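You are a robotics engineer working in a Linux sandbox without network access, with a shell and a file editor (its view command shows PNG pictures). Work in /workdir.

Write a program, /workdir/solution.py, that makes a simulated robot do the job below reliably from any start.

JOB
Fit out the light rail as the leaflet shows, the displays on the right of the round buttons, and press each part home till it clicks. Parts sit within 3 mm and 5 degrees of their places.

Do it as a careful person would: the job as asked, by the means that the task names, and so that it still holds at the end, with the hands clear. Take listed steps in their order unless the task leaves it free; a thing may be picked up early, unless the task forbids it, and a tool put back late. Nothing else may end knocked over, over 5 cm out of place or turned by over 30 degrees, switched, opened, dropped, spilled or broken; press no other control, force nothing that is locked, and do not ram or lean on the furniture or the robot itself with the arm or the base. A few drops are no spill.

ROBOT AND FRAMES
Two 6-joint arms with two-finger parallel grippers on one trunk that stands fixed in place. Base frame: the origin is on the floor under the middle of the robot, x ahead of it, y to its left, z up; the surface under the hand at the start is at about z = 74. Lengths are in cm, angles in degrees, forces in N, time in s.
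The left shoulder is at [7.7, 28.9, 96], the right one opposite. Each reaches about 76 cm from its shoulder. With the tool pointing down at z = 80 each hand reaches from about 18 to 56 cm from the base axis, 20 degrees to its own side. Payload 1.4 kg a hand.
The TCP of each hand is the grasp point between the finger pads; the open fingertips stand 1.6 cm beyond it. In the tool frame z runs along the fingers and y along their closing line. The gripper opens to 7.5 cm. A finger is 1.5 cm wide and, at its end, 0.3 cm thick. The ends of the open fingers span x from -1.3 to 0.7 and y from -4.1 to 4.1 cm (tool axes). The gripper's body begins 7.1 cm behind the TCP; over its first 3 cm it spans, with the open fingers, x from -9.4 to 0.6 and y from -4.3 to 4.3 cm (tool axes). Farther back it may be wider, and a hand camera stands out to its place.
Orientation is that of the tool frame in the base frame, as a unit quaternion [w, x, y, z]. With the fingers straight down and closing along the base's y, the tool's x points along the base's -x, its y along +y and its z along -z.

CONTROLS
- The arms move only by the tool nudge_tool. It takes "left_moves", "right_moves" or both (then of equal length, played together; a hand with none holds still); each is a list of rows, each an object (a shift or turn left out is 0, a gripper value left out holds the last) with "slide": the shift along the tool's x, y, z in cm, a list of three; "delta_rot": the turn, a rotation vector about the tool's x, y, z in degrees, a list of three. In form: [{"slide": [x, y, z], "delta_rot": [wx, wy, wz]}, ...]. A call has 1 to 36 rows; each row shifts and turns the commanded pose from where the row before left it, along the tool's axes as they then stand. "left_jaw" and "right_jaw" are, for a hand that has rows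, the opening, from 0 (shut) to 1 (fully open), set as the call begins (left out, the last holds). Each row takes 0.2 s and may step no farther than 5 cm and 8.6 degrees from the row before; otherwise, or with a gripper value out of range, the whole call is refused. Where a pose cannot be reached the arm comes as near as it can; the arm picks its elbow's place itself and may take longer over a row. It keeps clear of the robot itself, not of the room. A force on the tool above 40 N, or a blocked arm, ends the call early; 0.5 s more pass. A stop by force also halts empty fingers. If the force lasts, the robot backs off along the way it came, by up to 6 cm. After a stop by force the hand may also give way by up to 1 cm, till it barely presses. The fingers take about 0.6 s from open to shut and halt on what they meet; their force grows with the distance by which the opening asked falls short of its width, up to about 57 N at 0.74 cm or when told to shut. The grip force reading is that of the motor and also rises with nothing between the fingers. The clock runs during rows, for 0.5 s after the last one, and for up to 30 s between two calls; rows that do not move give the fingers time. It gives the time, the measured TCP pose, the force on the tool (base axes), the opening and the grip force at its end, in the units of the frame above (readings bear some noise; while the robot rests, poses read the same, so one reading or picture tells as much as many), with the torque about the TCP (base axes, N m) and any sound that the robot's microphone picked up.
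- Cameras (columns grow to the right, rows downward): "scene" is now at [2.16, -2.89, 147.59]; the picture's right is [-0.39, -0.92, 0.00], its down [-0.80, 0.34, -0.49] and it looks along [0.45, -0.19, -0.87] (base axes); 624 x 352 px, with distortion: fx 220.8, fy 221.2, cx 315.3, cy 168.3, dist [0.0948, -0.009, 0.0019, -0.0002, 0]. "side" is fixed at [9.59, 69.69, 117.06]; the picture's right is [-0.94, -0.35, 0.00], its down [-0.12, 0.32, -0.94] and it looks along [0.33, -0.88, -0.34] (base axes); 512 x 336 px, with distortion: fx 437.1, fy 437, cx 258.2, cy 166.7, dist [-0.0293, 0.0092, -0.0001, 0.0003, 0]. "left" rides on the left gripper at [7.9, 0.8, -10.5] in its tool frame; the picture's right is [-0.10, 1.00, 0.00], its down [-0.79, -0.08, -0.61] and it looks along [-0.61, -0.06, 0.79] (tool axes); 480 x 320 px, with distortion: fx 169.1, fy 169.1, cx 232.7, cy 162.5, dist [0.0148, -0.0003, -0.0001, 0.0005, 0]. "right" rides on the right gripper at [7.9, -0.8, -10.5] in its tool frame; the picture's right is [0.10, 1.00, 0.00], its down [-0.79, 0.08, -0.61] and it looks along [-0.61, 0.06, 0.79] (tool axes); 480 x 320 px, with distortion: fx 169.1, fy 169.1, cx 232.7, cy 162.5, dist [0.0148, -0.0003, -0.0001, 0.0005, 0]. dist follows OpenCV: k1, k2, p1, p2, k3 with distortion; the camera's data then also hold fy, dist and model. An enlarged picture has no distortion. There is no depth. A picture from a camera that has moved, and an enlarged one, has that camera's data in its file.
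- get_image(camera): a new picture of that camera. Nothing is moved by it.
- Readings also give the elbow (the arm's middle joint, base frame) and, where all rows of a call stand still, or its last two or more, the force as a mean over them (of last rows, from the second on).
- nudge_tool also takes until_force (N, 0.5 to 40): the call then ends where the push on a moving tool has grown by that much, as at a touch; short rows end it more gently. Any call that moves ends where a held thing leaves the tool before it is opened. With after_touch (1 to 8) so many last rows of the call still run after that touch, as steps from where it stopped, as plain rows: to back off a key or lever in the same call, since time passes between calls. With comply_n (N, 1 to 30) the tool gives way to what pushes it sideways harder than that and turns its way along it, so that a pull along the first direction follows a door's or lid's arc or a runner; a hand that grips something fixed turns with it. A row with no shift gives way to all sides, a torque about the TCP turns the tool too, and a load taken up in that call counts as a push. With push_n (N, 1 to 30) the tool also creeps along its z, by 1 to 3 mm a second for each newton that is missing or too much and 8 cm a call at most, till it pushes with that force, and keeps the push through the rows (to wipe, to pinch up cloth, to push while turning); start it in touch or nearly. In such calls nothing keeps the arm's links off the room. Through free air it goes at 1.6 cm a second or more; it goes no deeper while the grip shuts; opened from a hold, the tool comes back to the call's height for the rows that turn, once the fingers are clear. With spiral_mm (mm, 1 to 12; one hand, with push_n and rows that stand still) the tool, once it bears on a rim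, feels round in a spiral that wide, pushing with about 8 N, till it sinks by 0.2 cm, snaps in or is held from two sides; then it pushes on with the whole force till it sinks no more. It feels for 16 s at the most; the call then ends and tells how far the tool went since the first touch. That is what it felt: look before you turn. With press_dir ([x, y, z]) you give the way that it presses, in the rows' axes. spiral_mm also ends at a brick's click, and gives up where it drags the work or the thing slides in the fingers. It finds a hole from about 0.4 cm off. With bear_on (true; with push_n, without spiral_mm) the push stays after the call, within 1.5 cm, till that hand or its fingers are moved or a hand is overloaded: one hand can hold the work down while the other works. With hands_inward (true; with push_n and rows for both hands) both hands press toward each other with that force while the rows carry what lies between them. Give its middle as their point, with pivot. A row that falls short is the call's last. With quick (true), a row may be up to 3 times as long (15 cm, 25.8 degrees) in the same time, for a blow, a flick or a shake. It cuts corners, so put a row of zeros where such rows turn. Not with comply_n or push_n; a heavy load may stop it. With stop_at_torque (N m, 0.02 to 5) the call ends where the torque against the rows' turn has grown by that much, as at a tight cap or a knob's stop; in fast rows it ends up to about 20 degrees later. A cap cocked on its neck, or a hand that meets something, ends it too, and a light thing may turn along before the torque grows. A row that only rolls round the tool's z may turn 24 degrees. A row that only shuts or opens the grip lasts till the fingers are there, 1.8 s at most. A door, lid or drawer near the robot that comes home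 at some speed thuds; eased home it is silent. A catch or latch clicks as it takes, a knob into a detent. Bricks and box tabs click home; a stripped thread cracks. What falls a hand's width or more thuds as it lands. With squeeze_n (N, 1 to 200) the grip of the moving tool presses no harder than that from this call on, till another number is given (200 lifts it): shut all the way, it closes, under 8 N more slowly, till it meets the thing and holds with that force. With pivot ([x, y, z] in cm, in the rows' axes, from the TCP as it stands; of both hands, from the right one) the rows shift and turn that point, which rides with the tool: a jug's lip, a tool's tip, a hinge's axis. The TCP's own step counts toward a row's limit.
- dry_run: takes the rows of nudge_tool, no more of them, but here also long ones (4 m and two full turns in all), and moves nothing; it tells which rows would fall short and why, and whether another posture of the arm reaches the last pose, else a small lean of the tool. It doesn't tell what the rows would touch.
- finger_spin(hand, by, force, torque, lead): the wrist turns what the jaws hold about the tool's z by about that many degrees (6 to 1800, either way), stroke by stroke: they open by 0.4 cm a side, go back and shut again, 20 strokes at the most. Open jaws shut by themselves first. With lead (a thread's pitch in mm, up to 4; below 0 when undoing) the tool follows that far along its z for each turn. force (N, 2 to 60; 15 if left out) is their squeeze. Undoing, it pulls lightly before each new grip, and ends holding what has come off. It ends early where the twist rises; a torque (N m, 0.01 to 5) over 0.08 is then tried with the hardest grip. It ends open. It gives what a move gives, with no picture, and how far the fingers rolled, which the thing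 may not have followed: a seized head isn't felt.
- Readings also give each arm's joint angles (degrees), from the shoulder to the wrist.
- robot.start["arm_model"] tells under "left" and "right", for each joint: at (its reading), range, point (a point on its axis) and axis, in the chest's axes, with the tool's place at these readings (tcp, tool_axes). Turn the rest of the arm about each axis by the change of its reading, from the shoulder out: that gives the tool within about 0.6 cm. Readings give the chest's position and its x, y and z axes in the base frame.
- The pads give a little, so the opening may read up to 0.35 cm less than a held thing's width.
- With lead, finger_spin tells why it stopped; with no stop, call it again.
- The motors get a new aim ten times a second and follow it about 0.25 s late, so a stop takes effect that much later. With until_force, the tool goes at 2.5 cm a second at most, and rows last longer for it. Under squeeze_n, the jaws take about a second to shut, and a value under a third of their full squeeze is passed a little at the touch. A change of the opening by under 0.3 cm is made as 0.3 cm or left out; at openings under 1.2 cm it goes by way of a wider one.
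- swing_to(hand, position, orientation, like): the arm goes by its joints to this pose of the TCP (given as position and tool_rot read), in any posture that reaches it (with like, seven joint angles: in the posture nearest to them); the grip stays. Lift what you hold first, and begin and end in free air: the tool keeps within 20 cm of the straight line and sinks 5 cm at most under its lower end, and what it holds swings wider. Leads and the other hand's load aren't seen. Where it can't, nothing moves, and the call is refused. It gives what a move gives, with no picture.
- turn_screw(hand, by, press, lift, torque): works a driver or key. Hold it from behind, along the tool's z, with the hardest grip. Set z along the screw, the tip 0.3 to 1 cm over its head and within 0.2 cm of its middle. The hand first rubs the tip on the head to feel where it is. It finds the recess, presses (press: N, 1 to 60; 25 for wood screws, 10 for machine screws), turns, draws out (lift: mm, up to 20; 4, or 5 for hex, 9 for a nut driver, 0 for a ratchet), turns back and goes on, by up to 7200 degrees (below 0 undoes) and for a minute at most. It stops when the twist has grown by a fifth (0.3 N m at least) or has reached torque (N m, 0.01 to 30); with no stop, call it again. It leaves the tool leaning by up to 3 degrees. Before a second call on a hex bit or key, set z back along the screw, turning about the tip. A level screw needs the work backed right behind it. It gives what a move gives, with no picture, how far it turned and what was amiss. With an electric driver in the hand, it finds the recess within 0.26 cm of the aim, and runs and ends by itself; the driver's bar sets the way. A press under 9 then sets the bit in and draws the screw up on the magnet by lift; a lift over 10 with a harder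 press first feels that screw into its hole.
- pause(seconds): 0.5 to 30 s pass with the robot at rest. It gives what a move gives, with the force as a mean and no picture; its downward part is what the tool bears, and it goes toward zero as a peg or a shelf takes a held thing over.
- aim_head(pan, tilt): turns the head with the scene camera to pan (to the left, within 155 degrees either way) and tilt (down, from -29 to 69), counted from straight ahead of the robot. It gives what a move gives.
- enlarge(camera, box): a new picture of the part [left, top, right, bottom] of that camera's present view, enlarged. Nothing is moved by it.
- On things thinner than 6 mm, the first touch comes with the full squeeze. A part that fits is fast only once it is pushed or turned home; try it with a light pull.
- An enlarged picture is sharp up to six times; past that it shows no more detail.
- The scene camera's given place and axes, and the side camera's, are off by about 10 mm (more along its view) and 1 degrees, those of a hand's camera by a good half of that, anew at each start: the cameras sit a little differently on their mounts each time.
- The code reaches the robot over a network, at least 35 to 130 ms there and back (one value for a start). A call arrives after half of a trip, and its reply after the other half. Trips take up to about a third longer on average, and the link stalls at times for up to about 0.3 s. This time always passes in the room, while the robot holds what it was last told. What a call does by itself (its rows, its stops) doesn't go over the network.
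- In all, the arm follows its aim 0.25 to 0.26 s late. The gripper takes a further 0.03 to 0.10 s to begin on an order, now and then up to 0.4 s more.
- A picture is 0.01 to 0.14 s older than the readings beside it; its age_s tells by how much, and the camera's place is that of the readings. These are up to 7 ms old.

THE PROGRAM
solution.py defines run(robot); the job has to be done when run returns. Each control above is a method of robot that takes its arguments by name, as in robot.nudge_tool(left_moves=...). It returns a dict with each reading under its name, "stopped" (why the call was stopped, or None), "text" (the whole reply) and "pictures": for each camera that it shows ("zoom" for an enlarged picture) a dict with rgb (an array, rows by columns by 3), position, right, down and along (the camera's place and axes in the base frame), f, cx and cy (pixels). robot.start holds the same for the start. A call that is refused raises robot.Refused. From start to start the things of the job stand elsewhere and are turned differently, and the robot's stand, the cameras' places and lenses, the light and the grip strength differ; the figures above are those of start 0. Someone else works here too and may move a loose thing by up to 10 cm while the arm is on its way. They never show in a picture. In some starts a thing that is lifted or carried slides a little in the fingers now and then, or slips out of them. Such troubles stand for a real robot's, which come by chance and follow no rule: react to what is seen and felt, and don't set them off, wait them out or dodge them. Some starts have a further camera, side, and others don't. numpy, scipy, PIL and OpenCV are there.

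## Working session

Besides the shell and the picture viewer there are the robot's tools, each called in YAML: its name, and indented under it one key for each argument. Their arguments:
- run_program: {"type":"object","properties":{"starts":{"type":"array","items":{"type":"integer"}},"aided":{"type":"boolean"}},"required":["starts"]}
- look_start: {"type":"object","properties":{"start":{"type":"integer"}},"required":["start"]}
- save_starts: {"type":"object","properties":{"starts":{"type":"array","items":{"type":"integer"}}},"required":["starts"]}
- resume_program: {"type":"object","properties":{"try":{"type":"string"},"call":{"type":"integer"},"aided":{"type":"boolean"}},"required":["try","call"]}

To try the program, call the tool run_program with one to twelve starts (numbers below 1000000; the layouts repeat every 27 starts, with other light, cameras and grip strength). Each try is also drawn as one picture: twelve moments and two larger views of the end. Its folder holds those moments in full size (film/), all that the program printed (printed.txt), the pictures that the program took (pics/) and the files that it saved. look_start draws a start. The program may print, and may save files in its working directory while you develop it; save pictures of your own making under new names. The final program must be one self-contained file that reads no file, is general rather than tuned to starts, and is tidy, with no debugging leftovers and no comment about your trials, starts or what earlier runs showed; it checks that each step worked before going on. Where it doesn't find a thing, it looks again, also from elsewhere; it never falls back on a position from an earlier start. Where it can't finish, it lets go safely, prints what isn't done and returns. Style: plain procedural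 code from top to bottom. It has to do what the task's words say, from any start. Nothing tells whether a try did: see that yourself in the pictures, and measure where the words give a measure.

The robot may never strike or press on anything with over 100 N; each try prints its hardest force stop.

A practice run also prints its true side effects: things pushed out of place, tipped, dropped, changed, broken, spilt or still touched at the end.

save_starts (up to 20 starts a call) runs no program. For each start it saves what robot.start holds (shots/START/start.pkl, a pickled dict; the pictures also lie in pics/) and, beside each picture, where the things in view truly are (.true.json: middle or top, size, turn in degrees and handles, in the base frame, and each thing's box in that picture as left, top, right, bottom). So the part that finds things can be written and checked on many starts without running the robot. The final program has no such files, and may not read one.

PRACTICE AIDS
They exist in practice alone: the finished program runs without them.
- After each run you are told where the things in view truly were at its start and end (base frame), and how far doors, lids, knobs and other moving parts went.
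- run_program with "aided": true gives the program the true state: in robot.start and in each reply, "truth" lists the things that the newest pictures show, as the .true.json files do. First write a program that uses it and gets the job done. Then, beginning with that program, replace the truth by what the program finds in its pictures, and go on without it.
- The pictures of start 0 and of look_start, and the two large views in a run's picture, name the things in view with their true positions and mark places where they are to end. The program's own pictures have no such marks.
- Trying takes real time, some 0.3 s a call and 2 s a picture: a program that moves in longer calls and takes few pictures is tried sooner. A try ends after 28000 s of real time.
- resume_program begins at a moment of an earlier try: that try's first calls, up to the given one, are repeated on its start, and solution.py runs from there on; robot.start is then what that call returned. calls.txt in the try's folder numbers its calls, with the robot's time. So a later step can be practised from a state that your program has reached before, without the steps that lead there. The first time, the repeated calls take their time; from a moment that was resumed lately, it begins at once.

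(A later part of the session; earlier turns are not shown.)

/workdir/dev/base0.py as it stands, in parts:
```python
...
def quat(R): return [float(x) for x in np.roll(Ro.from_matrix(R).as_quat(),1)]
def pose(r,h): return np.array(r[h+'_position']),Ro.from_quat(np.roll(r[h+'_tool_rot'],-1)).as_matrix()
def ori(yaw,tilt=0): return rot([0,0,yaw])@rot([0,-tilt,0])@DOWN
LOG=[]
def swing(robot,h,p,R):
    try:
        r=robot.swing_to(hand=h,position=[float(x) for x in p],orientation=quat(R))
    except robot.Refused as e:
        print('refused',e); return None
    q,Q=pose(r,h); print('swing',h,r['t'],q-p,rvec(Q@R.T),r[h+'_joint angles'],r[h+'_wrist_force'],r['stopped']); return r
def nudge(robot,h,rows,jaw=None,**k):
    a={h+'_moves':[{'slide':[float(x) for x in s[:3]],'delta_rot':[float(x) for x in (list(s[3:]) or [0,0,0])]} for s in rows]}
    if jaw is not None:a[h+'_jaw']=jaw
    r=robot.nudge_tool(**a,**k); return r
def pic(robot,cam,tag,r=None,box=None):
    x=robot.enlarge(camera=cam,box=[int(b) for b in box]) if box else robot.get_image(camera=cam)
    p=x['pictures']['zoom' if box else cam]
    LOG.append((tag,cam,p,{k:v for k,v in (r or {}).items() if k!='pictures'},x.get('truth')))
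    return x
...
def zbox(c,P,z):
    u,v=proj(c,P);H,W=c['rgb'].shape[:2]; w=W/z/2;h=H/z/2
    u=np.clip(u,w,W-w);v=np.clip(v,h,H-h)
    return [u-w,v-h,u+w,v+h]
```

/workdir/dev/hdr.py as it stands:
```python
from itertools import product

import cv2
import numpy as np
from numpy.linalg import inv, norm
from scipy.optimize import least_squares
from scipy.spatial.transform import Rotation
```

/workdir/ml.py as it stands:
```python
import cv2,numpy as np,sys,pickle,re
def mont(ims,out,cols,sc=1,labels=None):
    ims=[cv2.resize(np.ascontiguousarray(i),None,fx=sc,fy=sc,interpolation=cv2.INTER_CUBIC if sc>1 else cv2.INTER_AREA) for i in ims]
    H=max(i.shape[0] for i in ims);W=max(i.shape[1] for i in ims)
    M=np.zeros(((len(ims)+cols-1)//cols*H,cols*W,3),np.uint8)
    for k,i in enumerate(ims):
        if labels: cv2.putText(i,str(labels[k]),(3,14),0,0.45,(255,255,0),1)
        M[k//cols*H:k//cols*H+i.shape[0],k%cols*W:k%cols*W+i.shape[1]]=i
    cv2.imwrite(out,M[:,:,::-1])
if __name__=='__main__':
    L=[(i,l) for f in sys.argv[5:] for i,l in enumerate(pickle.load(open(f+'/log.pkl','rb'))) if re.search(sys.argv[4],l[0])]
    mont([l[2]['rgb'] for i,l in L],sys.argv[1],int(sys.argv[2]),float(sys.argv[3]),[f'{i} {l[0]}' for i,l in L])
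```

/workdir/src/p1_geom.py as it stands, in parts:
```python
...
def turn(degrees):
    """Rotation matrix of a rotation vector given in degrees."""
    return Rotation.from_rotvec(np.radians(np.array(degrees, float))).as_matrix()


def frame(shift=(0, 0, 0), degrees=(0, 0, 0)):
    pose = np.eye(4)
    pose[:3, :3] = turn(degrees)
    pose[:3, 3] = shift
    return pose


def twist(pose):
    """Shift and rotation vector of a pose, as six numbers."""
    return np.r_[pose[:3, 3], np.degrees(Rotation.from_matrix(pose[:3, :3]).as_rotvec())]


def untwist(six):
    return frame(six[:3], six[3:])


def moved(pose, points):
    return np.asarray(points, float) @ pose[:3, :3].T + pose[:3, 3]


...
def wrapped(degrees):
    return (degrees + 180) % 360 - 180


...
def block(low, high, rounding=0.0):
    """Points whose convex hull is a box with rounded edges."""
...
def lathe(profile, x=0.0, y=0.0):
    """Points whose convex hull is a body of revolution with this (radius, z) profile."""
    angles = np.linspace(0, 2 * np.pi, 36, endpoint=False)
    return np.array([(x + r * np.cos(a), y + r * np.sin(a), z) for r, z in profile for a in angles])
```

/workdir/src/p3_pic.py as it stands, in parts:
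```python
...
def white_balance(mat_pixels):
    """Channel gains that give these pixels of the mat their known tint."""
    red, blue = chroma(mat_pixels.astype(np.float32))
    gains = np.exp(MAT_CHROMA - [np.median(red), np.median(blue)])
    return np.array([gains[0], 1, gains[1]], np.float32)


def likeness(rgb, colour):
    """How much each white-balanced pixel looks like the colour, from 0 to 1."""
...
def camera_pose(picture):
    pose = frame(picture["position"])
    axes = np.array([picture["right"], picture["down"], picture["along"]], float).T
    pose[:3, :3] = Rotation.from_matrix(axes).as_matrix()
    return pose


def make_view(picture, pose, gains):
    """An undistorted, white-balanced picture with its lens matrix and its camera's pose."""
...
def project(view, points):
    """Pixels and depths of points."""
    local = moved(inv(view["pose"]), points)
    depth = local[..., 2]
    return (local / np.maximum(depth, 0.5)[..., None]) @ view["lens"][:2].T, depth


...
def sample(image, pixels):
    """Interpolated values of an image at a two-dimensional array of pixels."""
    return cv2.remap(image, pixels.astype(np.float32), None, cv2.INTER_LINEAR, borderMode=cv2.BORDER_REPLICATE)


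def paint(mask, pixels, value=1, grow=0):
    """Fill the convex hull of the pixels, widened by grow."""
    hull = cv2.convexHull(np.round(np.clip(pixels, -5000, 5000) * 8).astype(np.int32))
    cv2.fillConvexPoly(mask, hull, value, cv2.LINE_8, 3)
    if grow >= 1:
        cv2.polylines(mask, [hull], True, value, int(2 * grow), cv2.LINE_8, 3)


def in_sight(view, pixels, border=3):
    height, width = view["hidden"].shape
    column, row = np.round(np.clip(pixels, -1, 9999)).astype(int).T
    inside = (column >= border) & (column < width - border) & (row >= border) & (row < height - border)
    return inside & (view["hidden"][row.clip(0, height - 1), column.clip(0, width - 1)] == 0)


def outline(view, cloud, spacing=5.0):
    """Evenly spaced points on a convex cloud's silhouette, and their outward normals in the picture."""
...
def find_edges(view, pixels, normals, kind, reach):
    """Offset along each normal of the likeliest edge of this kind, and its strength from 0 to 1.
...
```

View /workdir/v/a.png

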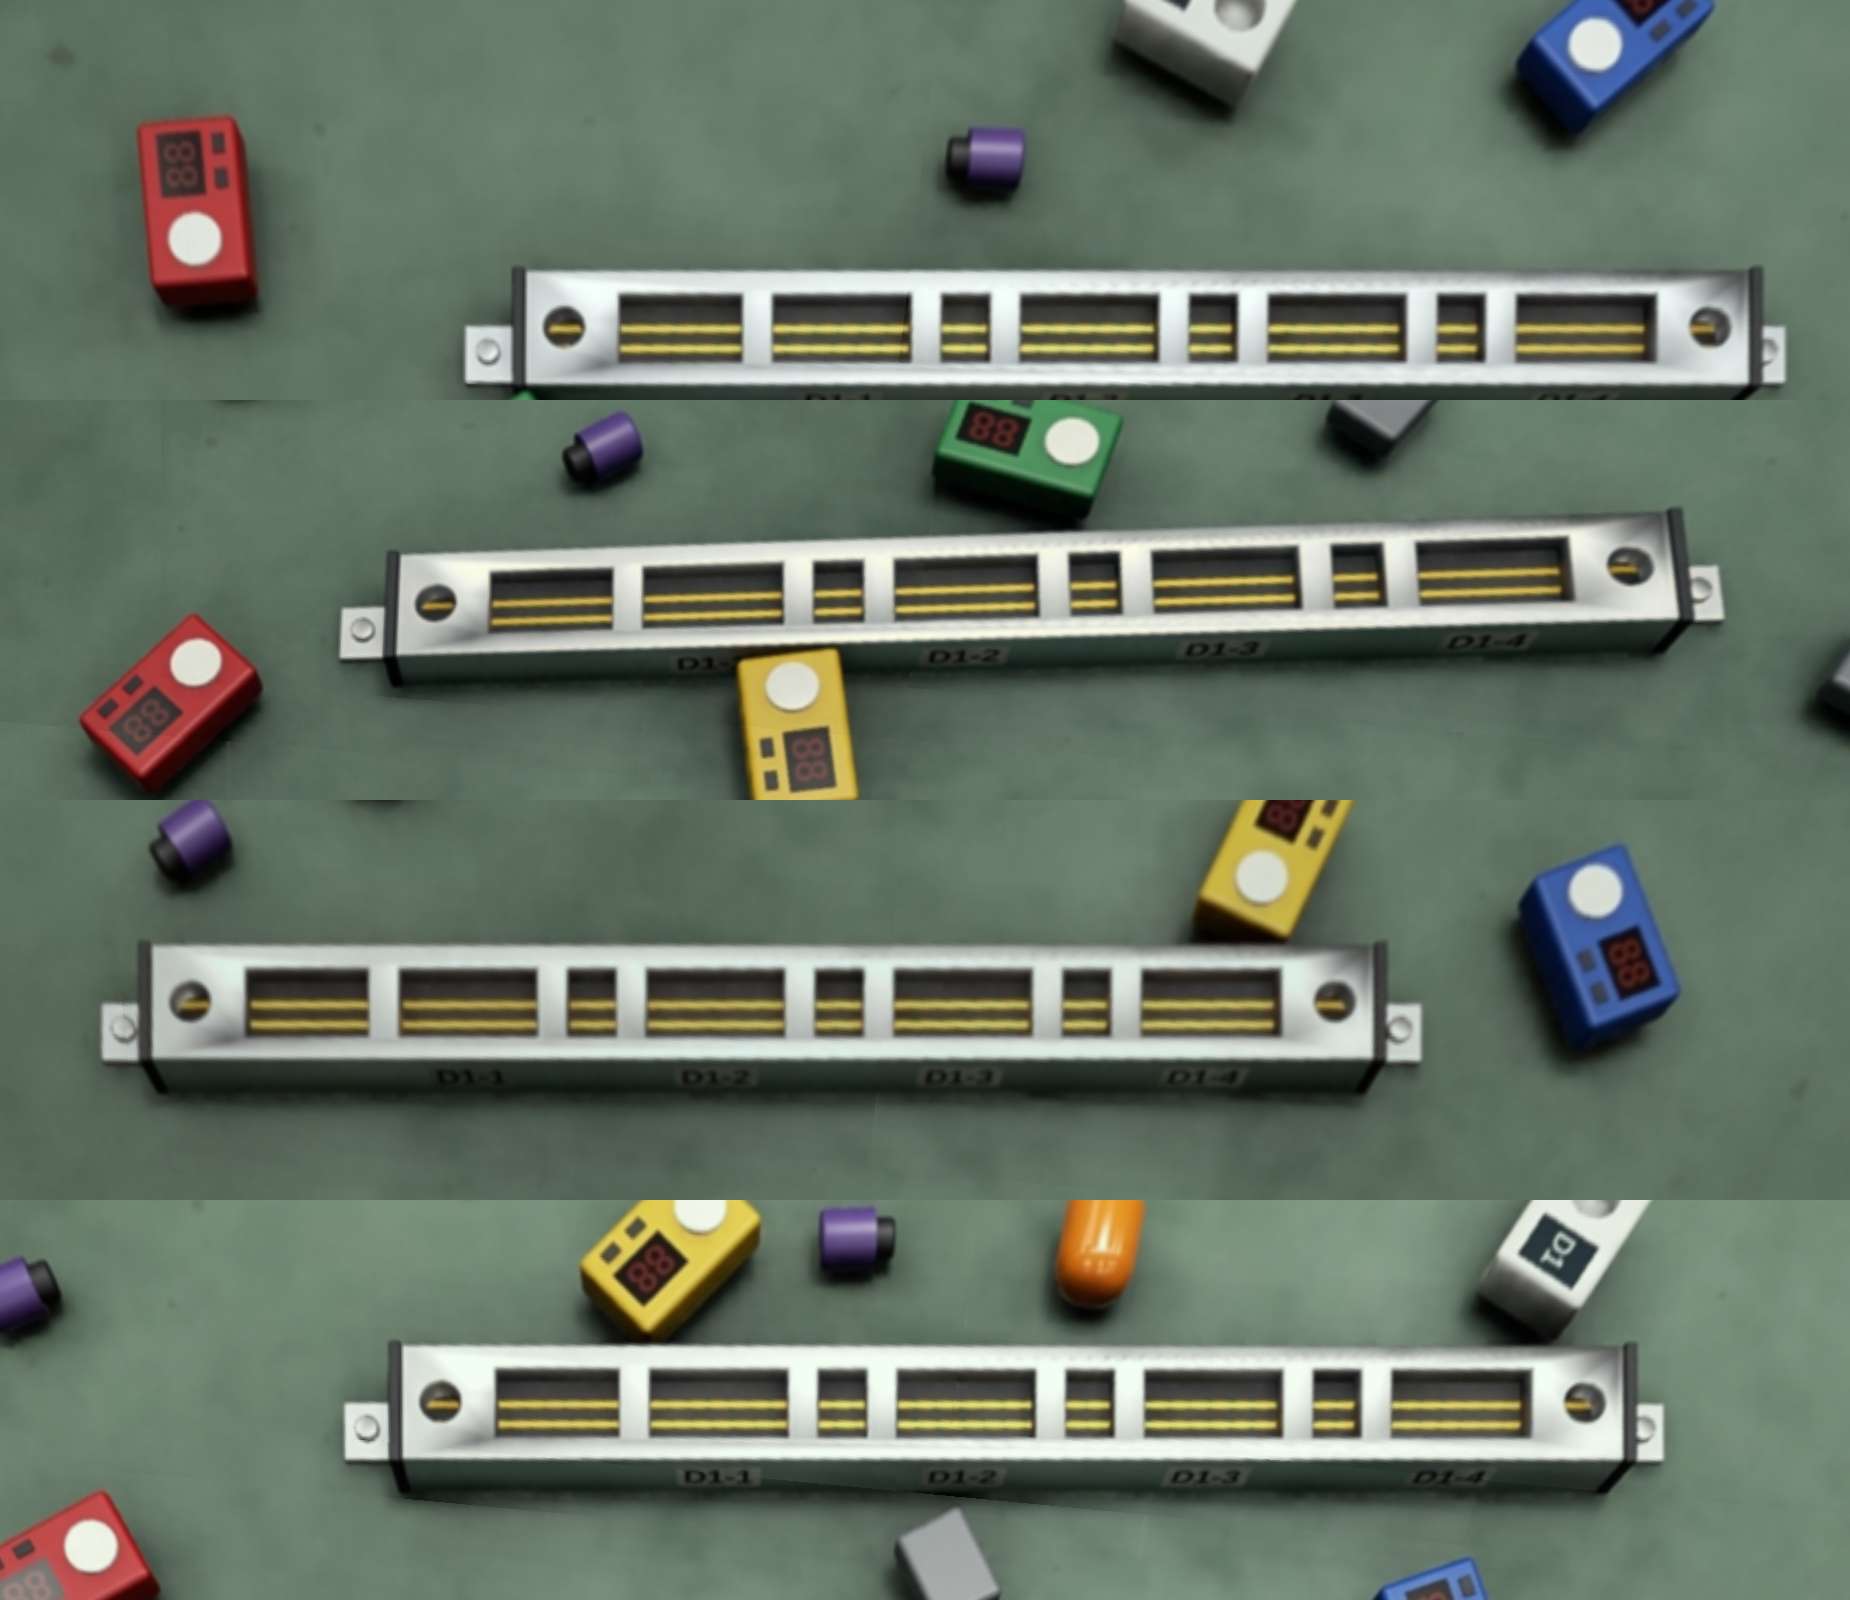

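```bash
cd /workdir; cat > src/p2_shapes.py <<'E'
# ---------------------------------------------------------------- the rail and its parts
# A part's frame has its origin where the body meets the plug, z up and x toward the display.
# The rail's frame has its origin in the left hole at the top face, and x along the rail.

TABLE = 74.0
RAIL_HEIGHT = 2.4
RAIL_SPAN = 45.85
PLUG = 0.8
POCKETS = [(4.7, 4.92)] + [(11.15 + 4.95 * k, 1.92 if k % 2 else 5.52) for k in range(7)]
RAIL = {
    "name": "rail", "low": np.array([-2.0, -2.3, -RAIL_HEIGHT]), "high": np.array([RAIL_SPAN + 2.0, 2.3, 0.0]),
    "marks": [(block((x - size / 2, -1.36, 0), (x + size / 2, 1.36, 0)), ("dark", "grey")) for x, size in POCKETS]
             + [(lathe([(0.82, 0)], x), ("dark", "grey")) for x in (0, RAIL_SPAN)]}
SOCKET = frame((-1.2, 0, 2.4))


def box_shape(name, colour, length, height, marks):
    low, high = np.array([-length / 2, -2.0, 0]), np.array([length / 2, 2.0, height])
    return {"name": name, "colour": colour, "round": False, "low": low, "high": high, "marks": marks,
            "body": block(low, high, 0.3), "plug": block((0.6 - length / 2, -1.3, -PLUG), (length / 2 - 0.6, 1.3, 0))}


def module_shape(colour):
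    button, display = lathe([(1.03, 1.7), (1.03, 1.83)], -1.7), block((0.1, -0.6, 1.72), (2.7, 1.2, 1.72))
    return box_shape(colour + " module", colour, 6.6, 1.7, [(button, (None, colour)), (display, (None, colour))])


def round_shape(name, colour, profile, plug_radius):
    body = lathe(profile)
    return {"name": name, "colour": colour, "round": True, "low": body.min(axis=0), "high": body.max(axis=0),
            "marks": [], "body": body, "plug": lathe([(plug_radius, 0), (plug_radius, -PLUG)])}


MODULES = [module_shape(colour) for colour in ("blue", "red", "yellow", "green")]
CONTROLLER = box_shape("zone controller", "white", 6.0, 2.4,
                       [(lathe([(1.02, 2.4)], -1.2), ("dark", "grey")),
                        (block((0.6, -1.3, 2.4), (2.6, 1.3, 2.4)), ("dark", "grey"))])
COVER = box_shape("blank cover", "grey", 3.0, 1.4, [])
TERMINATOR = round_shape("end terminator", "purple", [(1.05, 0), (1.05, 2.1), (0.95, 2.2)], 0.75)
BEACON = round_shape("beacon", "orange", [(1.55, 0), (1.55, 2.55), (1.33, 3.2), (0.6, 3.5)], 0.95)


E
cat > src/p4_fit.py <<'E'
# ---------------------------------------------------------------- fitting shapes to pictures

def curve_normals(view, points, tangents, outward):
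    """Normals in the picture of a curve in space, signed like the outward direction."""
    pixels = project(view, points)[0]
    normals = (project(view, points + 0.01 * tangents)[0] - pixels) @ np.array([[0, -1], [1, 0]])
    normals /= norm(normals, axis=1, keepdims=True) + 1e-12
    return normals * np.sign(((project(view, points + 0.01 * outward)[0] - pixels) * normals).sum(axis=1))[:, None]


def shape_edges(view, shape, pose):
    """The shape's edges that face the camera and the light, each as points, normals and kind."""
    eye = moved(inv(pose), view["pose"][:3, 3])
    axes = pose[:3, :3].T
    edges = []
    for cloud, kind in shape["marks"]:
        if eye[2] - cloud[0, 2] > 0.2 * norm(eye - cloud.mean(axis=0)):
            edges.append((*outline(view, moved(pose, cloud)), kind))
    if shape is RAIL:
        for side in (-1, 1):
            points = moved(pose, [(x, side * shape["high"][1], 0) for x in np.arange(0, RAIL_SPAN, 0.5)])
            edges.append((points, curve_normals(view, points, axes[0], side * axes[1]), ("white", None)))
        return edges
    cloud, kind = shape["body"], (shape["colour"], None)
    up = np.eye(3)[np.argmax(np.abs(pose[2, :3]))] * np.sign(pose[2, :3])
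    if shape["colour"] in ("grey", "white"):
        cloud = cloud[cloud @ up > (cloud @ up).max() - (0.22 if shape is COVER else 0.35)]
    points, normals = outline(view, moved(pose, cloud))
    local = moved(inv(pose), points)
    if shape["round"]:
        spokes = lathe([(1, 0)])
        spokes = spokes[spokes @ eye > shape["high"][0] + 0.15 * norm(eye)]
        rim = moved(pose, spokes * shape["high"][0])
        edges.append((rim, curve_normals(view, rim, np.cross(axes[2], spokes @ axes), -axes[2]), kind))
        keep = local[:, 2] > 0.1
    else:
        keep = local @ up > (cloud @ up).max() - (0.25 if shape is CONTROLLER else 9)
    return edges + [(points[keep], normals[keep], kind)]


def behind(view, points, shape, pose, margin=0.15):
    """Which points the thing's bounding box hides from the camera."""
    eye = moved(inv(pose), view["pose"][:3, 3])
    ways = moved(inv(pose), points) - eye + 1e-9
    first, second = (shape["low"] - [margin, margin, 0] - eye) / ways, (shape["high"] + margin - eye) / ways
    enter, leave = np.minimum(first, second).max(axis=1), np.maximum(first, second).min(axis=1)
    return (enter < leave) & (enter < 1) & (leave > 0)


def match_edges(view, things, blockers, reach):
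    """Points on the things' visible edges, with normal, matching pixel, strength and weight."""
    found = []
    for index, (shape, pose) in enumerate(things):
        others = [thing for thing in things[:index] + things[index + 1:] if thing[0] is not RAIL]
        for points, normals, kind in shape_edges(view, shape, pose):
            pixels, depth = project(view, points)
            keep = in_sight(view, pixels) & (depth > 2)
            for other in others + list(blockers):
                if keep.any():
                    keep &= ~behind(view, points, *other)
            if keep.any():
                scale = view["lens"][0, 0] / depth[keep]
                span = max(2, round(reach * np.median(scale)))
                offsets, strength = find_edges(view, pixels[keep], normals[keep], kind, span)
                found.append(np.c_[points[keep], normals[keep], pixels[keep] + offsets[:, None] * normals[keep],
                                   strength, np.hypot(0.4, 0.025 * scale), np.full(len(scale), span)])
    return np.vstack(found) if found else np.zeros((0, 10))


def edge_misses(view, matches, motion):
    """How far, in pixels along its normal, each moved model point lies from its match."""
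    return ((project(view, moved(motion, matches[:, :3]))[0] - matches[:, 5:7]) * matches[:, 3:5]).sum(axis=1)


def fit_edges(views, things, pivot, spread, reaches, blockers=(), start=None):
    """Move the things together until their edges lie on the pictures' edges.

    spread says how far they are expected to shift and turn about the pivot frame; reaches are the
    search distances in cm, round by round. Returns the motion, the share and number of edge points
    that agree with it, and the information that the pictures give about its twist.
    """
    def motion(six):
        return pivot @ untwist(six) @ inv(pivot)

    six = np.zeros(6) if start is None else twist(inv(pivot) @ start @ pivot)
    prior = np.diag(1 / np.square(spread))
    for reach in reaches:
        before = motion(six)
        matches = [match_edges(view, [(shape, before @ pose) for shape, pose in things], blockers, reach) for view in views]
        strength, noise, span = np.vstack(matches)[:, 7:].T

        def misses(guess):
            return np.concatenate([edge_misses(*pair, motion(guess) @ inv(before)) for pair in zip(views, matches)])

        slopes = np.array([misses(six + 0.01 * way) - misses(six) for way in np.eye(6)]).T / 0.01
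        for softness in (0.6, 0.4, 0.25, 0.15, 0.15):
            miss = misses(six)
            weight = strength / (1 + (miss / np.maximum(softness * span, noise)) ** 2) ** 2 / (4 * noise ** 2)
            information = slopes.T @ (slopes * weight[:, None])
            six = six - np.linalg.solve(information + prior, slopes.T @ (weight * miss) + prior @ six)
    agree = (np.abs(misses(six)) < 2.5 * noise) & (strength > 0.3)
    return {"motion": motion(six), "share": agree.sum() / max(len(agree), 1), "count": agree.sum(),
            "information": information}


def search_rail(view, guess, pivot, spread, tries, blockers=()):
    """Random search for the motion that lays the rail's bright top and dark pockets on the picture."""
    grid = np.array([(x, y, 0.0) for x in np.arange(-1.3, RAIL_SPAN + 1.5, 0.7) for y in (-3.2, -1.8, 0, 1.8, 3.2)])
    sunk = np.zeros(len(grid), bool)
    for x, size in POCKETS + [(0, 1.6), (RAIL_SPAN, 1.6)]:
        sunk |= (np.abs(grid[:, 0] - x) < size / 2) & (grid[:, 1] == 0)
    weights = np.where(np.abs(grid[:, 1]) > 3, -1.0, np.where(sunk, -1.0, np.where(grid[:, 1] == 0, 3.0, 1.0)))
    probes = moved(guess, grid)
    for blocker in blockers:
        weights[behind(view, probes, *blocker)] = 0
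    shine = view["rgb"][..., 2] * likeness(view["rgb"], "grey")
    shine = cv2.GaussianBlur(shine, (0, 0), 1.0)
    shine = np.where(view["hidden"], 0, shine - 0.3 * np.percentile(shine, 99.5)).astype(np.float32)
    shine[[0, -1]] = shine[:, [0, -1]] = 0
    chance = np.random.default_rng(0)
    local = moved(inv(pivot), probes)
    best = np.zeros((1, 6))
    for width, count in ((1, tries), (0.3, 2000), (0.12, 2000), (0.05, 2000), (0.02, 2000), (0.01, 1000)):
        sixes = np.vstack([best, best[chance.integers(len(best), size=count)] + width * chance.normal(size=(count, 6)) * spread])
        scores = []
        for some in np.array_split(sixes, len(sixes) // 2000 + 1):
            points = moved(pivot, local @ turn(some[:, 3:]).transpose(0, 2, 1) + some[:, None, :3])
            scores.append(sample(shine, project(view, points)[0]) @ weights)
        scores = np.concatenate(scores) * np.exp(-0.004 * np.square(sixes / spread).sum(axis=1))
        best = sixes[np.argsort(-scores)[:25]]
    return pivot @ untwist(best[0]) @ inv(pivot)


E
cat > src/p6_arm.py <<'E'
# ---------------------------------------------------------------- the arms' geometry
# Joint angles here are azimuth, shoulder, elbow, wrist pitch, wrist yaw and roll, alike for both arms.

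SIDES = {"left": 1, "right": -1}
UPPER_ARM, FOREARM, ELBOW_OFFSET = 26.4, np.hypot(24.5, 6.0), np.degrees(np.arctan2(6.0, 24.5))
WRIST_LINK, WRIST_TO_TCP = 7.4, np.array([4.4, 0, 16.63])
JOINT_LOW = np.array([-110, -30, ELBOW_OFFSET, -88, -88, -118])
JOINT_HIGH = np.array([110, 118, 160, 88, 88, 118])
DOWN = frame(degrees=(0, 180, 0))


def arm_base(hand):
    return np.array([6.0, 30.0 * SIDES[hand], 96.0])


def link_frames(hand, joints):
    """The frames after each joint, and last the tool's."""
    azimuth, shoulder, elbow, pitch, yaw, roll = joints
    steps = [frame(arm_base(hand), (0, 0, azimuth)), frame((2, 0, 0), (0, shoulder, 0)),
             frame((0, 0, UPPER_ARM), (0, elbow - 90, 0)), frame((24.5, 0, 6), (0, pitch - 90, 0)),
             frame((0, 0, -WRIST_LINK), (yaw, 0, 0)), frame(degrees=(0, 0, roll)), DOWN @ frame(WRIST_TO_TCP)]
    return list(accumulate(steps, np.matmul))


def solve_joints(hand, tools):
    """Joint angles for tool poses, and the degrees to spare before a limit (below 0: out of reach)."""
    axes = tools[..., :3, :3]
    wrist = tools[..., :3, 3] - axes @ WRIST_TO_TCP - arm_base(hand)
    azimuth = np.arctan2(wrist[..., 1], wrist[..., 0])
    cos, sin = np.cos(azimuth)[..., None], np.sin(azimuth)[..., None]
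    upright = axes @ DOWN[:3, :3]
    ahead = cos * upright[..., 0, :] + sin * upright[..., 1, :]
    aside = cos * upright[..., 1, :] - sin * upright[..., 0, :]
    lean = np.arctan2(ahead[..., 2], upright[..., 2, 2])
    yaw, roll = -np.arcsin(aside[..., 2].clip(-1, 1)), np.arctan2(aside[..., 0], aside[..., 1])
    out = np.hypot(wrist[..., 0], wrist[..., 1]) - 2 + WRIST_LINK * np.sin(lean)
    up = wrist[..., 2] + WRIST_LINK * np.cos(lean)
    stretch = np.hypot(out, up)
    bend = np.arccos(np.clip((stretch ** 2 - UPPER_ARM ** 2 - FOREARM ** 2) / (2 * UPPER_ARM * FOREARM), -1, 1))
    shoulder = np.arctan2(out, up) - np.arctan2(FOREARM * np.sin(bend), UPPER_ARM + FOREARM * np.cos(bend))
    joints = np.degrees(np.stack([azimuth, shoulder, bend, lean + np.pi - shoulder - bend, yaw, roll], axis=-1))
    joints = wrapped(joints + [0, 0, ELBOW_OFFSET, -ELBOW_OFFSET, 0, 0])
    spare = np.minimum(joints - JOINT_LOW, JOINT_HIGH - joints) * [1, 1, 0.5, 1, 1, 1]
    return joints, spare.min(axis=-1) - np.maximum(stretch - UPPER_ARM - FOREARM, 0)


E
sed -i 's/from itertools import product/from itertools import accumulate, product/' dev/hdr.py
cat > dev/e2.py <<'E'
def run(robot):
    import io,contextlib
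    with contextlib.redirect_stdout(io.StringIO()) as o: run2(robot)
    open('out.txt','w').write(o.getvalue())
def run2(robot):
    s=robot.start
    for h,y in (('left',1),('right',-1)): r=swing(robot,h,[12,52*y,100],ori(75*y))
    r=robot.aim_head(pan=-5,tilt=55)
    x=pic(robot,'scene','all',r); sc=x['pictures']['scene']
    gains=white_balance(sc['rgb'][150:250,200:420]); v=make_view(sc,camera_pose(sc),gains)
    mid=frame((48,-7,76.4),(0,0,-90)); rail=mid@frame((-RAIL_SPAN/2,0,0))
    rail=search_rail(v,rail,mid,np.array([12,7,1,.01,.01,8]),40000)@rail
    print(twist(rail))
    for X in (10,36): pic(robot,'scene','tile',r,box=zbox(sc,moved(rail,[X,0,0]),5))
    LOG.append(('rail',None,rail,None,None))
    rg=np.random.default_rng(int(abs(s['left_position'][0]*100)))
    for h,y in (('left',1),('right',-1)):
        r=swing(robot,h,[30,25*y,92],ori(0))
        for j in (0,.5,1):
            r=nudge(robot,h,[[0,0,0]]*4,j); pic(robot,h,'fing',r,box=[158,110,308,210])
        n=0
        while n<22:
            X=rg.uniform(-2,28); X=X if y>0 else RAIL_SPAN-X
            p=moved(rail,[X,rg.uniform(-4,4),rg.uniform(7,12)])
            T=frame(p); T[:3,:3]=ori(rg.uniform(-180,180),rg.uniform(-40,40))
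            q,m=solve_joints(h,T)
            if m<8 or moved(inv(rail)@T,[[10,0,-11],[-9,0,-8],[-8,0,-22]])[:,1].max()>14: continue
            r=swing(robot,h,p,T[:3,:3]); n+=1
            if r is None: continue
            print(q)
            r=robot.pause(seconds=0.5)
            pic(robot,h,'w',r); pic(robot,h,'z',r,box=[113,40,353,200])
            if n%7==0:
                for d in ([.5,0,0],[-.5,0,0],[0,.5,0],[0,-.5,0],[0,0,1],[0,0,-1]):
                    r=nudge(robot,h,[d,[0,0,0]]); pic(robot,h,'w',r); pic(robot,h,'z',r,box=[113,40,353,200])
        r=swing(robot,h,[30,25*y,95],ori(0))
        r=swing(robot,h,[12,52*y,100],ori(75*y))
    pickle.dump(LOG,open('log.pkl','wb'))
E
cat dev/hdr.py src/p[1-6]*.py dev/base0.py dev/e2.py > solution.py; python3 -c "
exec(open('solution.py').read())
s=pickle.load(open('shots/0/start.pkl','rb'))
for h in SIDES:
    p,R=pose(s,h);T=frame(p);T[:3,:3]=R
    q,m=solve_joints(h,T);print(q,m,s[h+'_joint angles'],twist(inv(T)@link_frames(h,q)[-1]))
    q=np.array([10,40,60,30,-35,70.]);print(solve_joints(h,link_frames(h,q)[-1]))
    M=[]
    for i in range(40):
        s2=pickle.load(open(f'shots/{i}/start.pkl','rb'));p,R=pose(s2,h);T=frame(p);T[:3,:3]=R
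        M.append(twist(inv(T)@camera_pose(s2['pictures'][h])))
    np.set_printoptions(precision=3);print(np.mean(M,0),np.std(M,0))
"
```

```text
Traceback (most recent call last):
  File "<string>", line 6, in <module>
    q,m=solve_joints(h,T);print(q,m,s[h+'_joint angles'],twist(inv(T)@link_frames(h,q)[-1]))
                                                                      ~~~~~~~~~~~^^^^^
  File "<string>", line 404, in link_frames
ValueError: matmul: Input operand 1 has a mismatch in its core dimension 0, with gufunc signature (n?,k),(k,m?)->(n?,m?) (size 4 is different from 3)
```

run_program:
  starts: [1,4,7,23]

```text
start 1: the program ran to its end; ended at 187 s after 308 calls; force stops 0; side effects: none; picture: runs/006_start1/film.png
truly, at the start (base frame, cm): end terminator middle [54.5, 23.7, 75.0], turned -35.0 degrees; zone controller middle [41.4, 14.6, 75.6], turned 58.0 degrees; light module middle [59.3, -14.9, 75.3], turned -81.0 degrees; blank cover middle [58.1, -24.9, 75.1], turned -113.0 degrees; light module middle [51.1, 38.7, 75.3], turned 25.0 degrees; blank cover middle [54.3, -0.3, 75.1], turned 97.0 degrees; light module middle [41.3, -34.0, 75.3], turned -75.0 degrees; blank cover middle [57.6, -33.8, 75.1], turned 9.0 degrees; light module middle [29.9, 8.6, 75.3], turned -22.0 degrees; end terminator middle [55.9, 50.4, 75.0], turned -88.0 degrees; beacon middle [54.5, 5.8, 75.5], turned -10.0 degrees
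truly, at the end (base frame, cm): end terminator middle [54.5, 23.7, 75.0], turned -35.0 degrees; zone controller middle [41.4, 14.6, 75.6], turned 58.0 degrees; light module middle [59.3, -14.9, 75.3], turned -81.0 degrees; blank cover middle [58.1, -24.9, 75.1], turned -113.0 degrees; light module middle [51.1, 38.7, 75.3], turned 25.0 degrees; blank cover middle [54.3, -0.3, 75.1], turned 97.0 degrees; light module middle [41.3, -34.0, 75.3], turned -75.0 degrees; blank cover middle [57.6, -33.8, 75.1], turned 9.0 degrees; light module middle [29.9, 8.6, 75.3], turned -22.0 degrees; end terminator middle [55.9, 50.4, 75.0], turned -88.0 degrees; beacon middle [54.5, 5.8, 75.5], turned -10.0 degrees

start 4: the program ran to its end; ended at 193 s after 308 calls; force stops 0; side effects: none; picture: runs/006_start4/film.png
truly, at the start (base frame, cm): end terminator middle [36.4, 1.6, 75.0], turned -64.0 degrees; zone controller middle [58.9, -35.9, 75.6], turned -111.0 degrees; light module middle [56.1, -46.0, 75.3], turned 169.0 degrees; blank cover middle [32.1, -42.8, 75.1], turned -131.0 degrees; light module middle [58.5, 0.8, 75.3], turned 96.0 degrees; blank cover middle [66.7, -51.0, 75.1], turned -178.0 degrees; light module middle [48.5, -19.2, 75.3], turned 72.0 degrees; blank cover middle [47.3, -4.0, 75.1], turned -10.0 degrees; light module middle [50.9, 12.0, 75.3], turned 144.0 degrees; end terminator middle [26.0, 2.1, 75.0], turned -3.0 degrees; beacon middle [57.8, 26.2, 75.5], turned 117.0 degrees
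truly, at the end (base frame, cm): end terminator middle [36.4, 1.6, 75.0], turned -64.0 degrees; zone controller middle [58.9, -35.9, 75.6], turned -111.0 degrees; light module middle [56.1, -46.0, 75.3], turned 169.0 degrees; blank cover middle [32.1, -42.8, 75.1], turned -131.0 degrees; light module middle [58.5, 0.8, 75.3], turned 96.0 degrees; blank cover middle [66.7, -51.0, 75.1], turned -178.0 degrees; light module middle [48.5, -19.2, 75.3], turned 72.0 degrees; blank cover middle [47.3, -4.0, 75.1], turned -10.0 degrees; light module middle [50.9, 12.0, 75.3], turned 144.0 degrees; end terminator middle [26.0, 2.1, 75.0], turned -3.0 degrees; beacon middle [57.8, 26.2, 75.5], turned 117.0 degrees

start 7: the program ran to its end; ended at 191 s after 308 calls; force stops 0; side effects: none; picture: runs/006_start7/film.png
truly, at the start (base frame, cm): end terminator middle [49.3, -13.8, 75.0], turned 108.0 degrees; zone controller middle [78.3, 20.0, 75.6], turned -124.0 degrees; light module middle [50.6, -54.9, 75.3], turned -38.0 degrees; blank cover middle [64.9, -19.4, 75.1], turned 8.0 degrees; light module middle [51.2, 35.5, 75.3], turned -96.0 degrees; blank cover middle [45.4, -30.1, 75.1], turned 45.0 degrees; light module middle [44.2, -21.6, 75.3], turned -69.0 degrees; blank cover middle [49.4, -37.4, 75.1], turned -158.0 degrees; light module middle [64.0, -8.0, 75.3], turned 104.0 degrees; end terminator middle [64.7, 10.4, 75.0], turned -89.0 degrees; beacon middle [46.7, 9.7, 75.5], turned -23.0 degrees
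truly, at the end (base frame, cm): end terminator middle [49.3, -13.8, 75.0], turned 108.0 degrees; zone controller middle [78.3, 20.0, 75.6], turned -124.0 degrees; light module middle [50.6, -54.9, 75.3], turned -38.0 degrees; blank cover middle [64.9, -19.4, 75.1], turned 8.0 degrees; light module middle [51.2, 35.5, 75.3], turned -96.0 degrees; blank cover middle [45.4, -30.1, 75.1], turned 45.0 degrees; light module middle [44.2, -21.6, 75.3], turned -69.0 degrees; blank cover middle [49.4, -37.4, 75.1], turned -158.0 degrees; light module middle [64.0, -8.0, 75.3], turned 104.0 degrees; end terminator middle [64.7, 10.4, 75.0], turned -89.0 degrees; beacon middle [46.7, 9.7, 75.5], turned -23.0 degrees

start 23: the program ran to its end; ended at 175 s after 308 calls; force stops 0; side effects: none; picture: runs/006_start23/film.png
truly, at the start (base frame, cm): end terminator middle [63.4, -12.8, 75.0], turned 43.0 degrees; zone controller middle [57.1, -21.7, 75.6], turned 120.0 degrees; light module middle [42.0, -37.0, 75.3], turned 68.0 degrees; blank cover middle [48.2, -64.2, 75.1], turned -86.0 degrees; light module middle [58.8, 0.5, 75.3], turned -161.0 degrees; blank cover middle [46.9, -53.1, 75.1], turned 145.0 degrees; light module middle [36.7, -46.3, 75.3], turned 133.0 degrees; blank cover middle [57.0, -29.7, 75.1], turned -74.0 degrees; light module middle [33.4, -26.6, 75.3], turned 136.0 degrees; end terminator middle [65.1, -22.2, 75.0], turned 139.0 degrees; beacon middle [43.2, -2.0, 75.5], turned -124.0 degrees
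truly, at the end (base frame, cm): end terminator middle [63.4, -12.8, 75.0], turned 43.0 degrees; zone controller middle [57.1, -21.7, 75.6], turned 120.0 degrees; light module middle [42.0, -37.0, 75.3], turned 68.0 degrees; blank cover middle [48.2, -64.2, 75.1], turned -86.0 degrees; light module middle [58.8, 0.5, 75.3], turned -161.0 degrees; blank cover middle [46.9, -53.1, 75.1], turned 145.0 degrees; light module middle [36.7, -46.3, 75.3], turned 133.0 degrees; blank cover middle [57.0, -29.7, 75.1], turned -74.0 degrees; light module middle [33.4, -26.6, 75.3], turned 136.0 degrees; end terminator middle [65.1, -22.2, 75.0], turned 139.0 degrees; beacon middle [43.2, -2.0, 75.5], turned -124.0 degrees
```

```bash
cd /workdir; cat > ld.py <<'E'
import pickle,glob,sys,time,json
for f in ['dev/hdr.py']+sorted(glob.glob('src/p*.py')): exec(compile(open(f).read(),f,'exec'))
from ml import mont
np.set_printoptions(precision=3,suppress=True,linewidth=170)
def rpose(r,h):
    T=frame(r[h+'_position']); T[:3,:3]=Rotation.from_quat(np.roll(r[h+'_tool_rot'],-1)).as_matrix(); return T
def draw(v,things,gain=1.3,blockers=(),reach=.15):
    im=np.clip(v['rgb']*gain,0,255).astype(np.uint8).copy()
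    cs,_=cv2.findContours(v['hidden'],cv2.RETR_LIST,cv2.CHAIN_APPROX_SIMPLE); cv2.drawContours(im,cs,-1,(255,128,0),1)
    m=match_edges(v,things,blockers,reach)
    if len(m):
        e=edge_misses(v,m,np.eye(4)); u=project(v,m[:,:3])[0]
        for p,ee,s,n in zip(u,e,m[:,7],m[:,8]): cv2.circle(im,tuple(np.round(p).astype(int)),1,(255,0,255) if s<.3 else (0,255,255) if abs(ee)<2.5*n else (255,0,0),-1)
    return im
E
cat > h1.py <<'E'
from ld import *
s=pickle.load(open('shots/0/start.pkl','rb'))
for h in SIDES:
    T=rpose(s,h);q,m=solve_joints(h,T);print(q,m,s[h+'_joint angles'],twist(inv(T)@link_frames(h,q)[-1]))
    q=np.array([10,40,60,30,-35,70.]);print(solve_joints(h,link_frames(h,q)[-1]))
    M=[]
    for i in range(40):
        s2=pickle.load(open(f'shots/{i}/start.pkl','rb'))
        M.append(twist(inv(rpose(s2,h))@camera_pose(s2['pictures'][h])))
    print(np.mean(M,0),np.std(M,0))
ims=[]
for st in (1,7):
    L=pickle.load(open(f'runs/006_start{st}/log.pkl','rb'))
    for h in SIDES:
        ims+=[np.max([l[2]['rgb'] for l in L if l[0]==t and l[1]==h][:n],0) for t,n in (('w',40),('z',4))]
        ims+=[[l[2]['rgb'] for l in L if l[0]=='fing' and l[1]==h][0 if st==1 else 1]]
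mont(ims,'v/a.png',4,1)
E
python3 h1.py; head -5 runs/006_start*/out.txt | grep -v swing
```

```text
[-33.83   20.585  84.036  75.221   0.381  33.6  ] 12.779359560701039 [33.8, 20.6, 0.0, 84.0, 75.2, 90.3, 33.5] [ 0. -0.  0. -0. -0.  0.]
(array([ 10.,  40.,  60.,  30., -35.,  70.]), np.float64(23.119607444104368))
[  7.922   0.78  -10.511 -28.442 -31.368  91.755] [0.031 0.029 0.017 0.08  0.069 0.072]
[-39.7     3.654  98.256  77.959  -0.338  39.356] 10.040551742199114 [-39.7, 3.6, 0.0, 98.4, 77.9, 90.4, -39.4] [ 0. -0.  0.  0. -0. -0.]
(array([ 10.,  40.,  60.,  30., -35.,  70.]), np.float64(23.119607444104368))
[  7.922  -0.773 -10.447 -30.578 -27.726  81.064] [0.036 0.047 0.016 0.057 0.066 0.062]
==> runs/006_start1/out.txt <==
[ 48.38  30.37  75.14  -0.    -0.   -88.98]

==> runs/006_start23/out.txt <==
[ 47.18   1.29  74.98   0.01  -0.01 -89.7 ]

==> runs/006_start4/out.txt <==
[ 41.53   4.23  77.36   0.     0.   -90.29]

==> runs/006_start7/out.txt <==
[ 53.49  15.13  76.63   0.     0.   -90.06]
```

View /workdir/v/a.png

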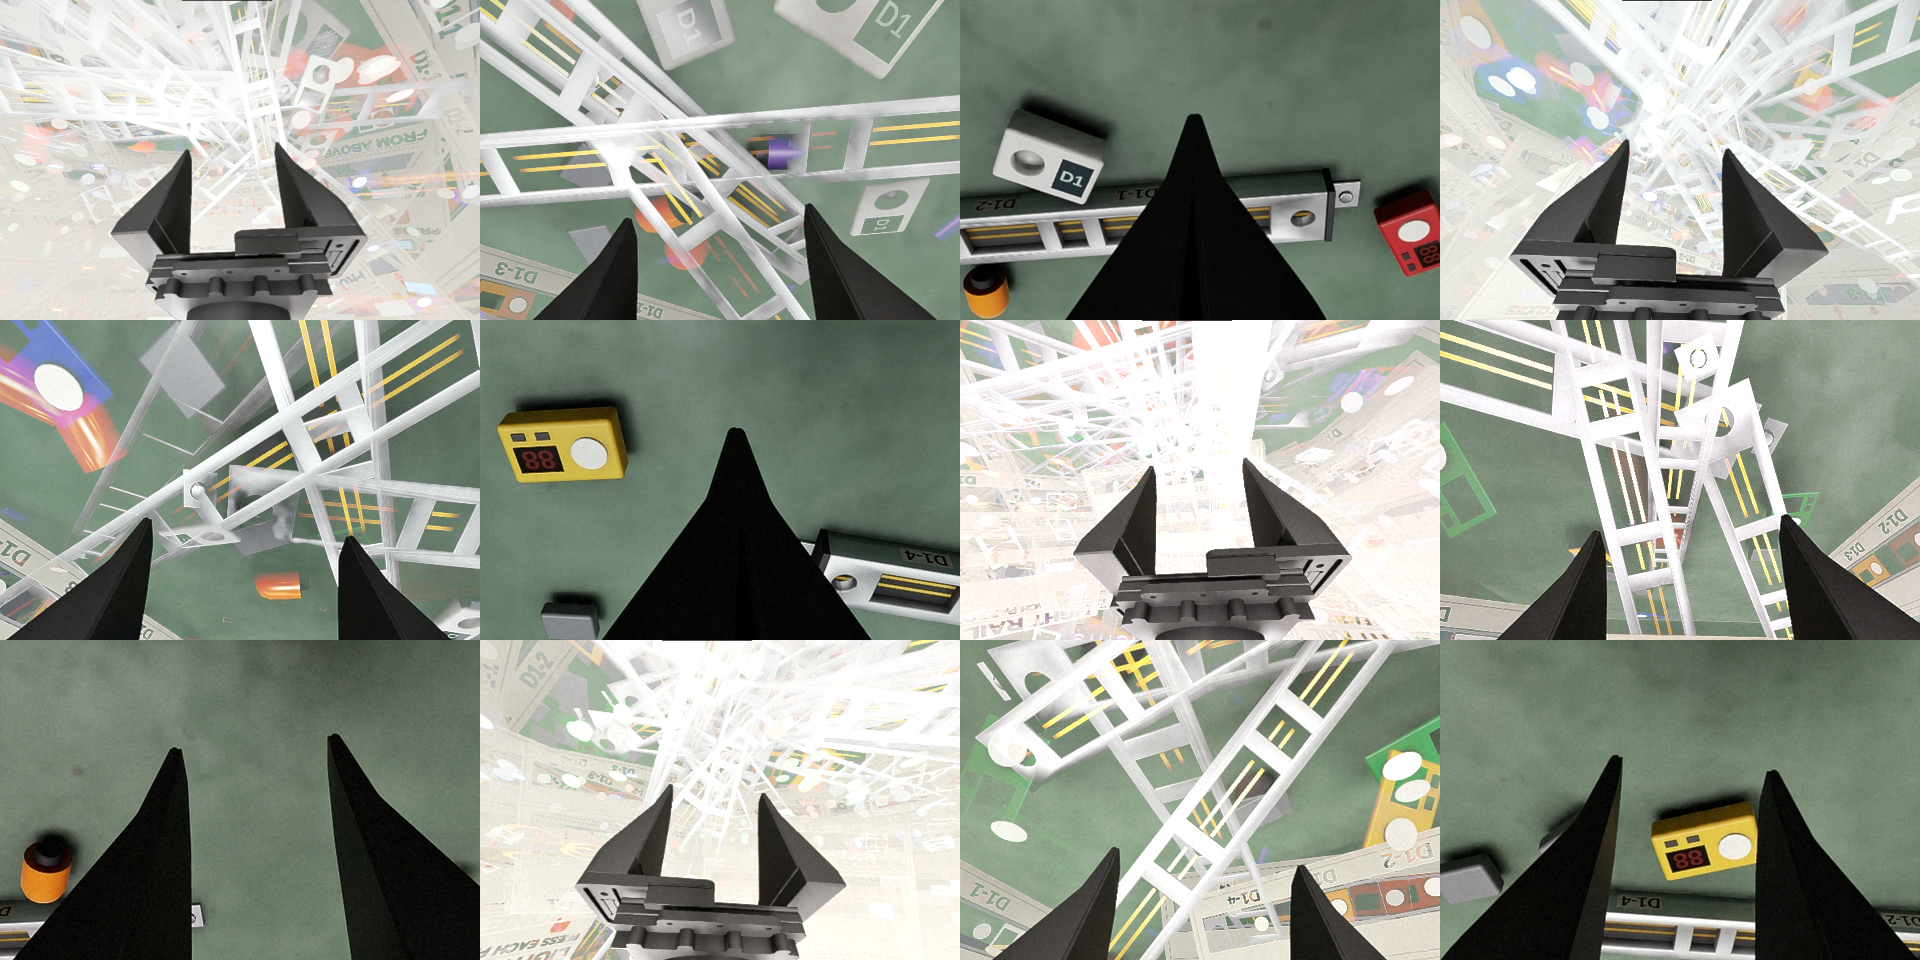

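```bash
cd /workdir; cat > src/p7_hand.py <<'E'
# ---------------------------------------------------------------- the hand in its own camera

OPENING = 7.5
FINGERTIP = np.array([0.3, 0.15, 1.6])


def finger_clouds(opening):
    """Convex clouds, in the tool frame, that cover the fingers and the gripper's body."""
    def slab(z, back, thick):
        return block((back, opening / 2, z), (0.7, opening / 2 + thick, z))

    finger = [np.vstack([slab(1.6, -1.3, 0.35), slab(-1.5, -3.6, 1.1)]),
              np.vstack([slab(-1.5, -3.6, 1.1), slab(-5.0, -9.0, 2.8), slab(-7.1, -9.4, 2.8)])]
    return [cloud * [1, side, 1] for cloud in finger for side in (-1, 1)] + [block((-9.4, -4.6, -10.5), (0.7, 4.6, -6.2))]


def hide_hand(view, tool, opening):
    for cloud in finger_clouds(opening):
        paint(view["hidden"], project(view, moved(tool, cloud))[0], grow=2 + view["lens"][0, 0] / 150)


def find_fingertips(views):
    """The two open fingertips' pixels, from pictures in which only the background differs."""
    light = np.max([view["rgb"].max(axis=2) / np.median(view["rgb"][..., 1]) for view in views], axis=0)
    dark = cv2.morphologyEx((light < 0.55).astype(np.uint8), cv2.MORPH_OPEN, np.ones((3, 3), np.uint8))
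    _, labels, stats, _ = cv2.connectedComponentsWithStats(dark)
    fingers = sorted(set(labels[-1]) - {0}, key=lambda label: -stats[label, cv2.CC_STAT_AREA])[:2]
    tips = []
    for label in fingers:
        rows, columns = np.nonzero(labels == label)
        tips.append((columns[rows < rows.min() + 3].mean(), rows.min() - 0.5))
    return np.array(sorted(tips))


def fit_mount(view, mount, tips):
    """The camera's pose in the tool frame that puts the fingertips on these pixels."""
    ends = (FINGERTIP + [0, OPENING / 2, 0]) * [[1, -1, 1], [1, 1, 1]]

    def misses(six):
        return np.r_[(project(dict(view, pose=mount @ untwist(six)), ends)[0] - tips).ravel() / 0.5,
                     six / [0.3, 0.3, 0.6, 0.35, 0.35, 0.35]]

    return mount @ untwist(least_squares(misses, np.zeros(6)).x)


E
cat > h2.py <<'E'
from ld import *
out={};ims=[];E=[]
for d in sorted(glob.glob('runs/00[56]_start*')):
    st=int(d.split('start')[1]); L=pickle.load(open(d+'/log.pkl','rb')); s=pickle.load(open(f'shots/{st}/start.pkl','rb'))
    for h in SIDES:
        M0=inv(rpose(s,h))@camera_pose(s['pictures'][h])
        p=[l[2] for l in L if l[0]=='fing' and l[1]==h and l[3][h+'_gripper_width']>7.3][0]
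        v=make_view(p,M0,white_balance(p['rgb'])); tips=find_fingertips([v]); M=fit_mount(v,M0,tips)
        E.append(moved(M0@inv(M),[.3,0,1.6]))
        if '006' in d:
            V=[make_view(l[2],M0,white_balance(p['rgb'])) for l in L if l[0]=='z' and l[1]==h][:4]
            print(st,h,twist(inv(M0)@M),twist(inv(M)@fit_mount(V[0],M0,find_fingertips(V))))
print(np.mean(E,0),np.std(E,0))
E=[]
for st in range(40):
    s=pickle.load(open(f'shots/{st}/start.pkl','rb'))
    for h in SIDES:
        M0=inv(rpose(s,h))@camera_pose(s['pictures'][h]); p=s['pictures'][h]; v=make_view(p,M0,np.ones(3,np.float32))
        w=dict(rgb=cv2.resize(v['rgb'][115:185,150:320],None,fx=4,fy=4,interpolation=cv2.INTER_CUBIC)); t=(find_fingertips([w])+.5)/4-.5+[150,115]
        if len(t)==2:
            M=fit_mount(v,M0,t); e=twist(inv(M0)@M)
            if abs(e[5])<1.2 and norm(e[:3])<1.8:E.append(np.r_[moved(M0@inv(M),[.3,0,1.6]),e])
print(len(E),np.median(E,0),np.mean(E,0),np.std(E,0))
E
python3 h2.py
```

```text
1 left [  9.96    2.994 -49.108  -3.548   7.58    0.875] [-16.319  -5.766  46.848   3.553  -7.549  -0.976]
1 right [-0.62   0.49   0.531  0.005  0.252 -3.432] [ 0.29  -0.355  0.758 -0.037 -0.356  3.212]
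23 left [ 0.167  0.384 -0.112 -0.128  0.053  0.045] [ 0.008 -0.036  0.05   0.008  0.014 -0.084]
23 right [  2.05   -2.571   0.498   3.662  -3.502 -41.62 ] [-3.485  1.314 -0.528 -3.966  3.59  41.194]
4 left [-0.099  0.144  0.076 -0.024 -0.086  0.461] [-0.007 -0.037 -0.005 -0.002  0.028 -0.279]
4 right [  8.868   3.73  -50.557  -4.121   9.236   0.993] [-16.744  -6.62   47.903   3.985  -9.166  -1.072]
7 left [-0.418  0.363  0.343 -0.113 -0.179  0.215] [-0.008 -0.031 -0.009 -0.002  0.027 -0.235]
7 right [-0.323 -0.133  0.095  0.083 -0.051 -0.728] [-0.006 -0.037 -0.045  0.005 -0.017  0.144]
[-3.486 -2.943  7.586] [ 7.923  6.283 13.888]
60 [ 0.606  0.11   1.457 -0.117  0.135  0.344 -0.048 -0.053  0.048] [ 0.62   0.13   1.356 -0.114  0.099  0.389 -0.034 -0.045  0.052] [0.406 0.341 0.528 0.305 0.284 0.596 0.094 0.111 0.225]
```

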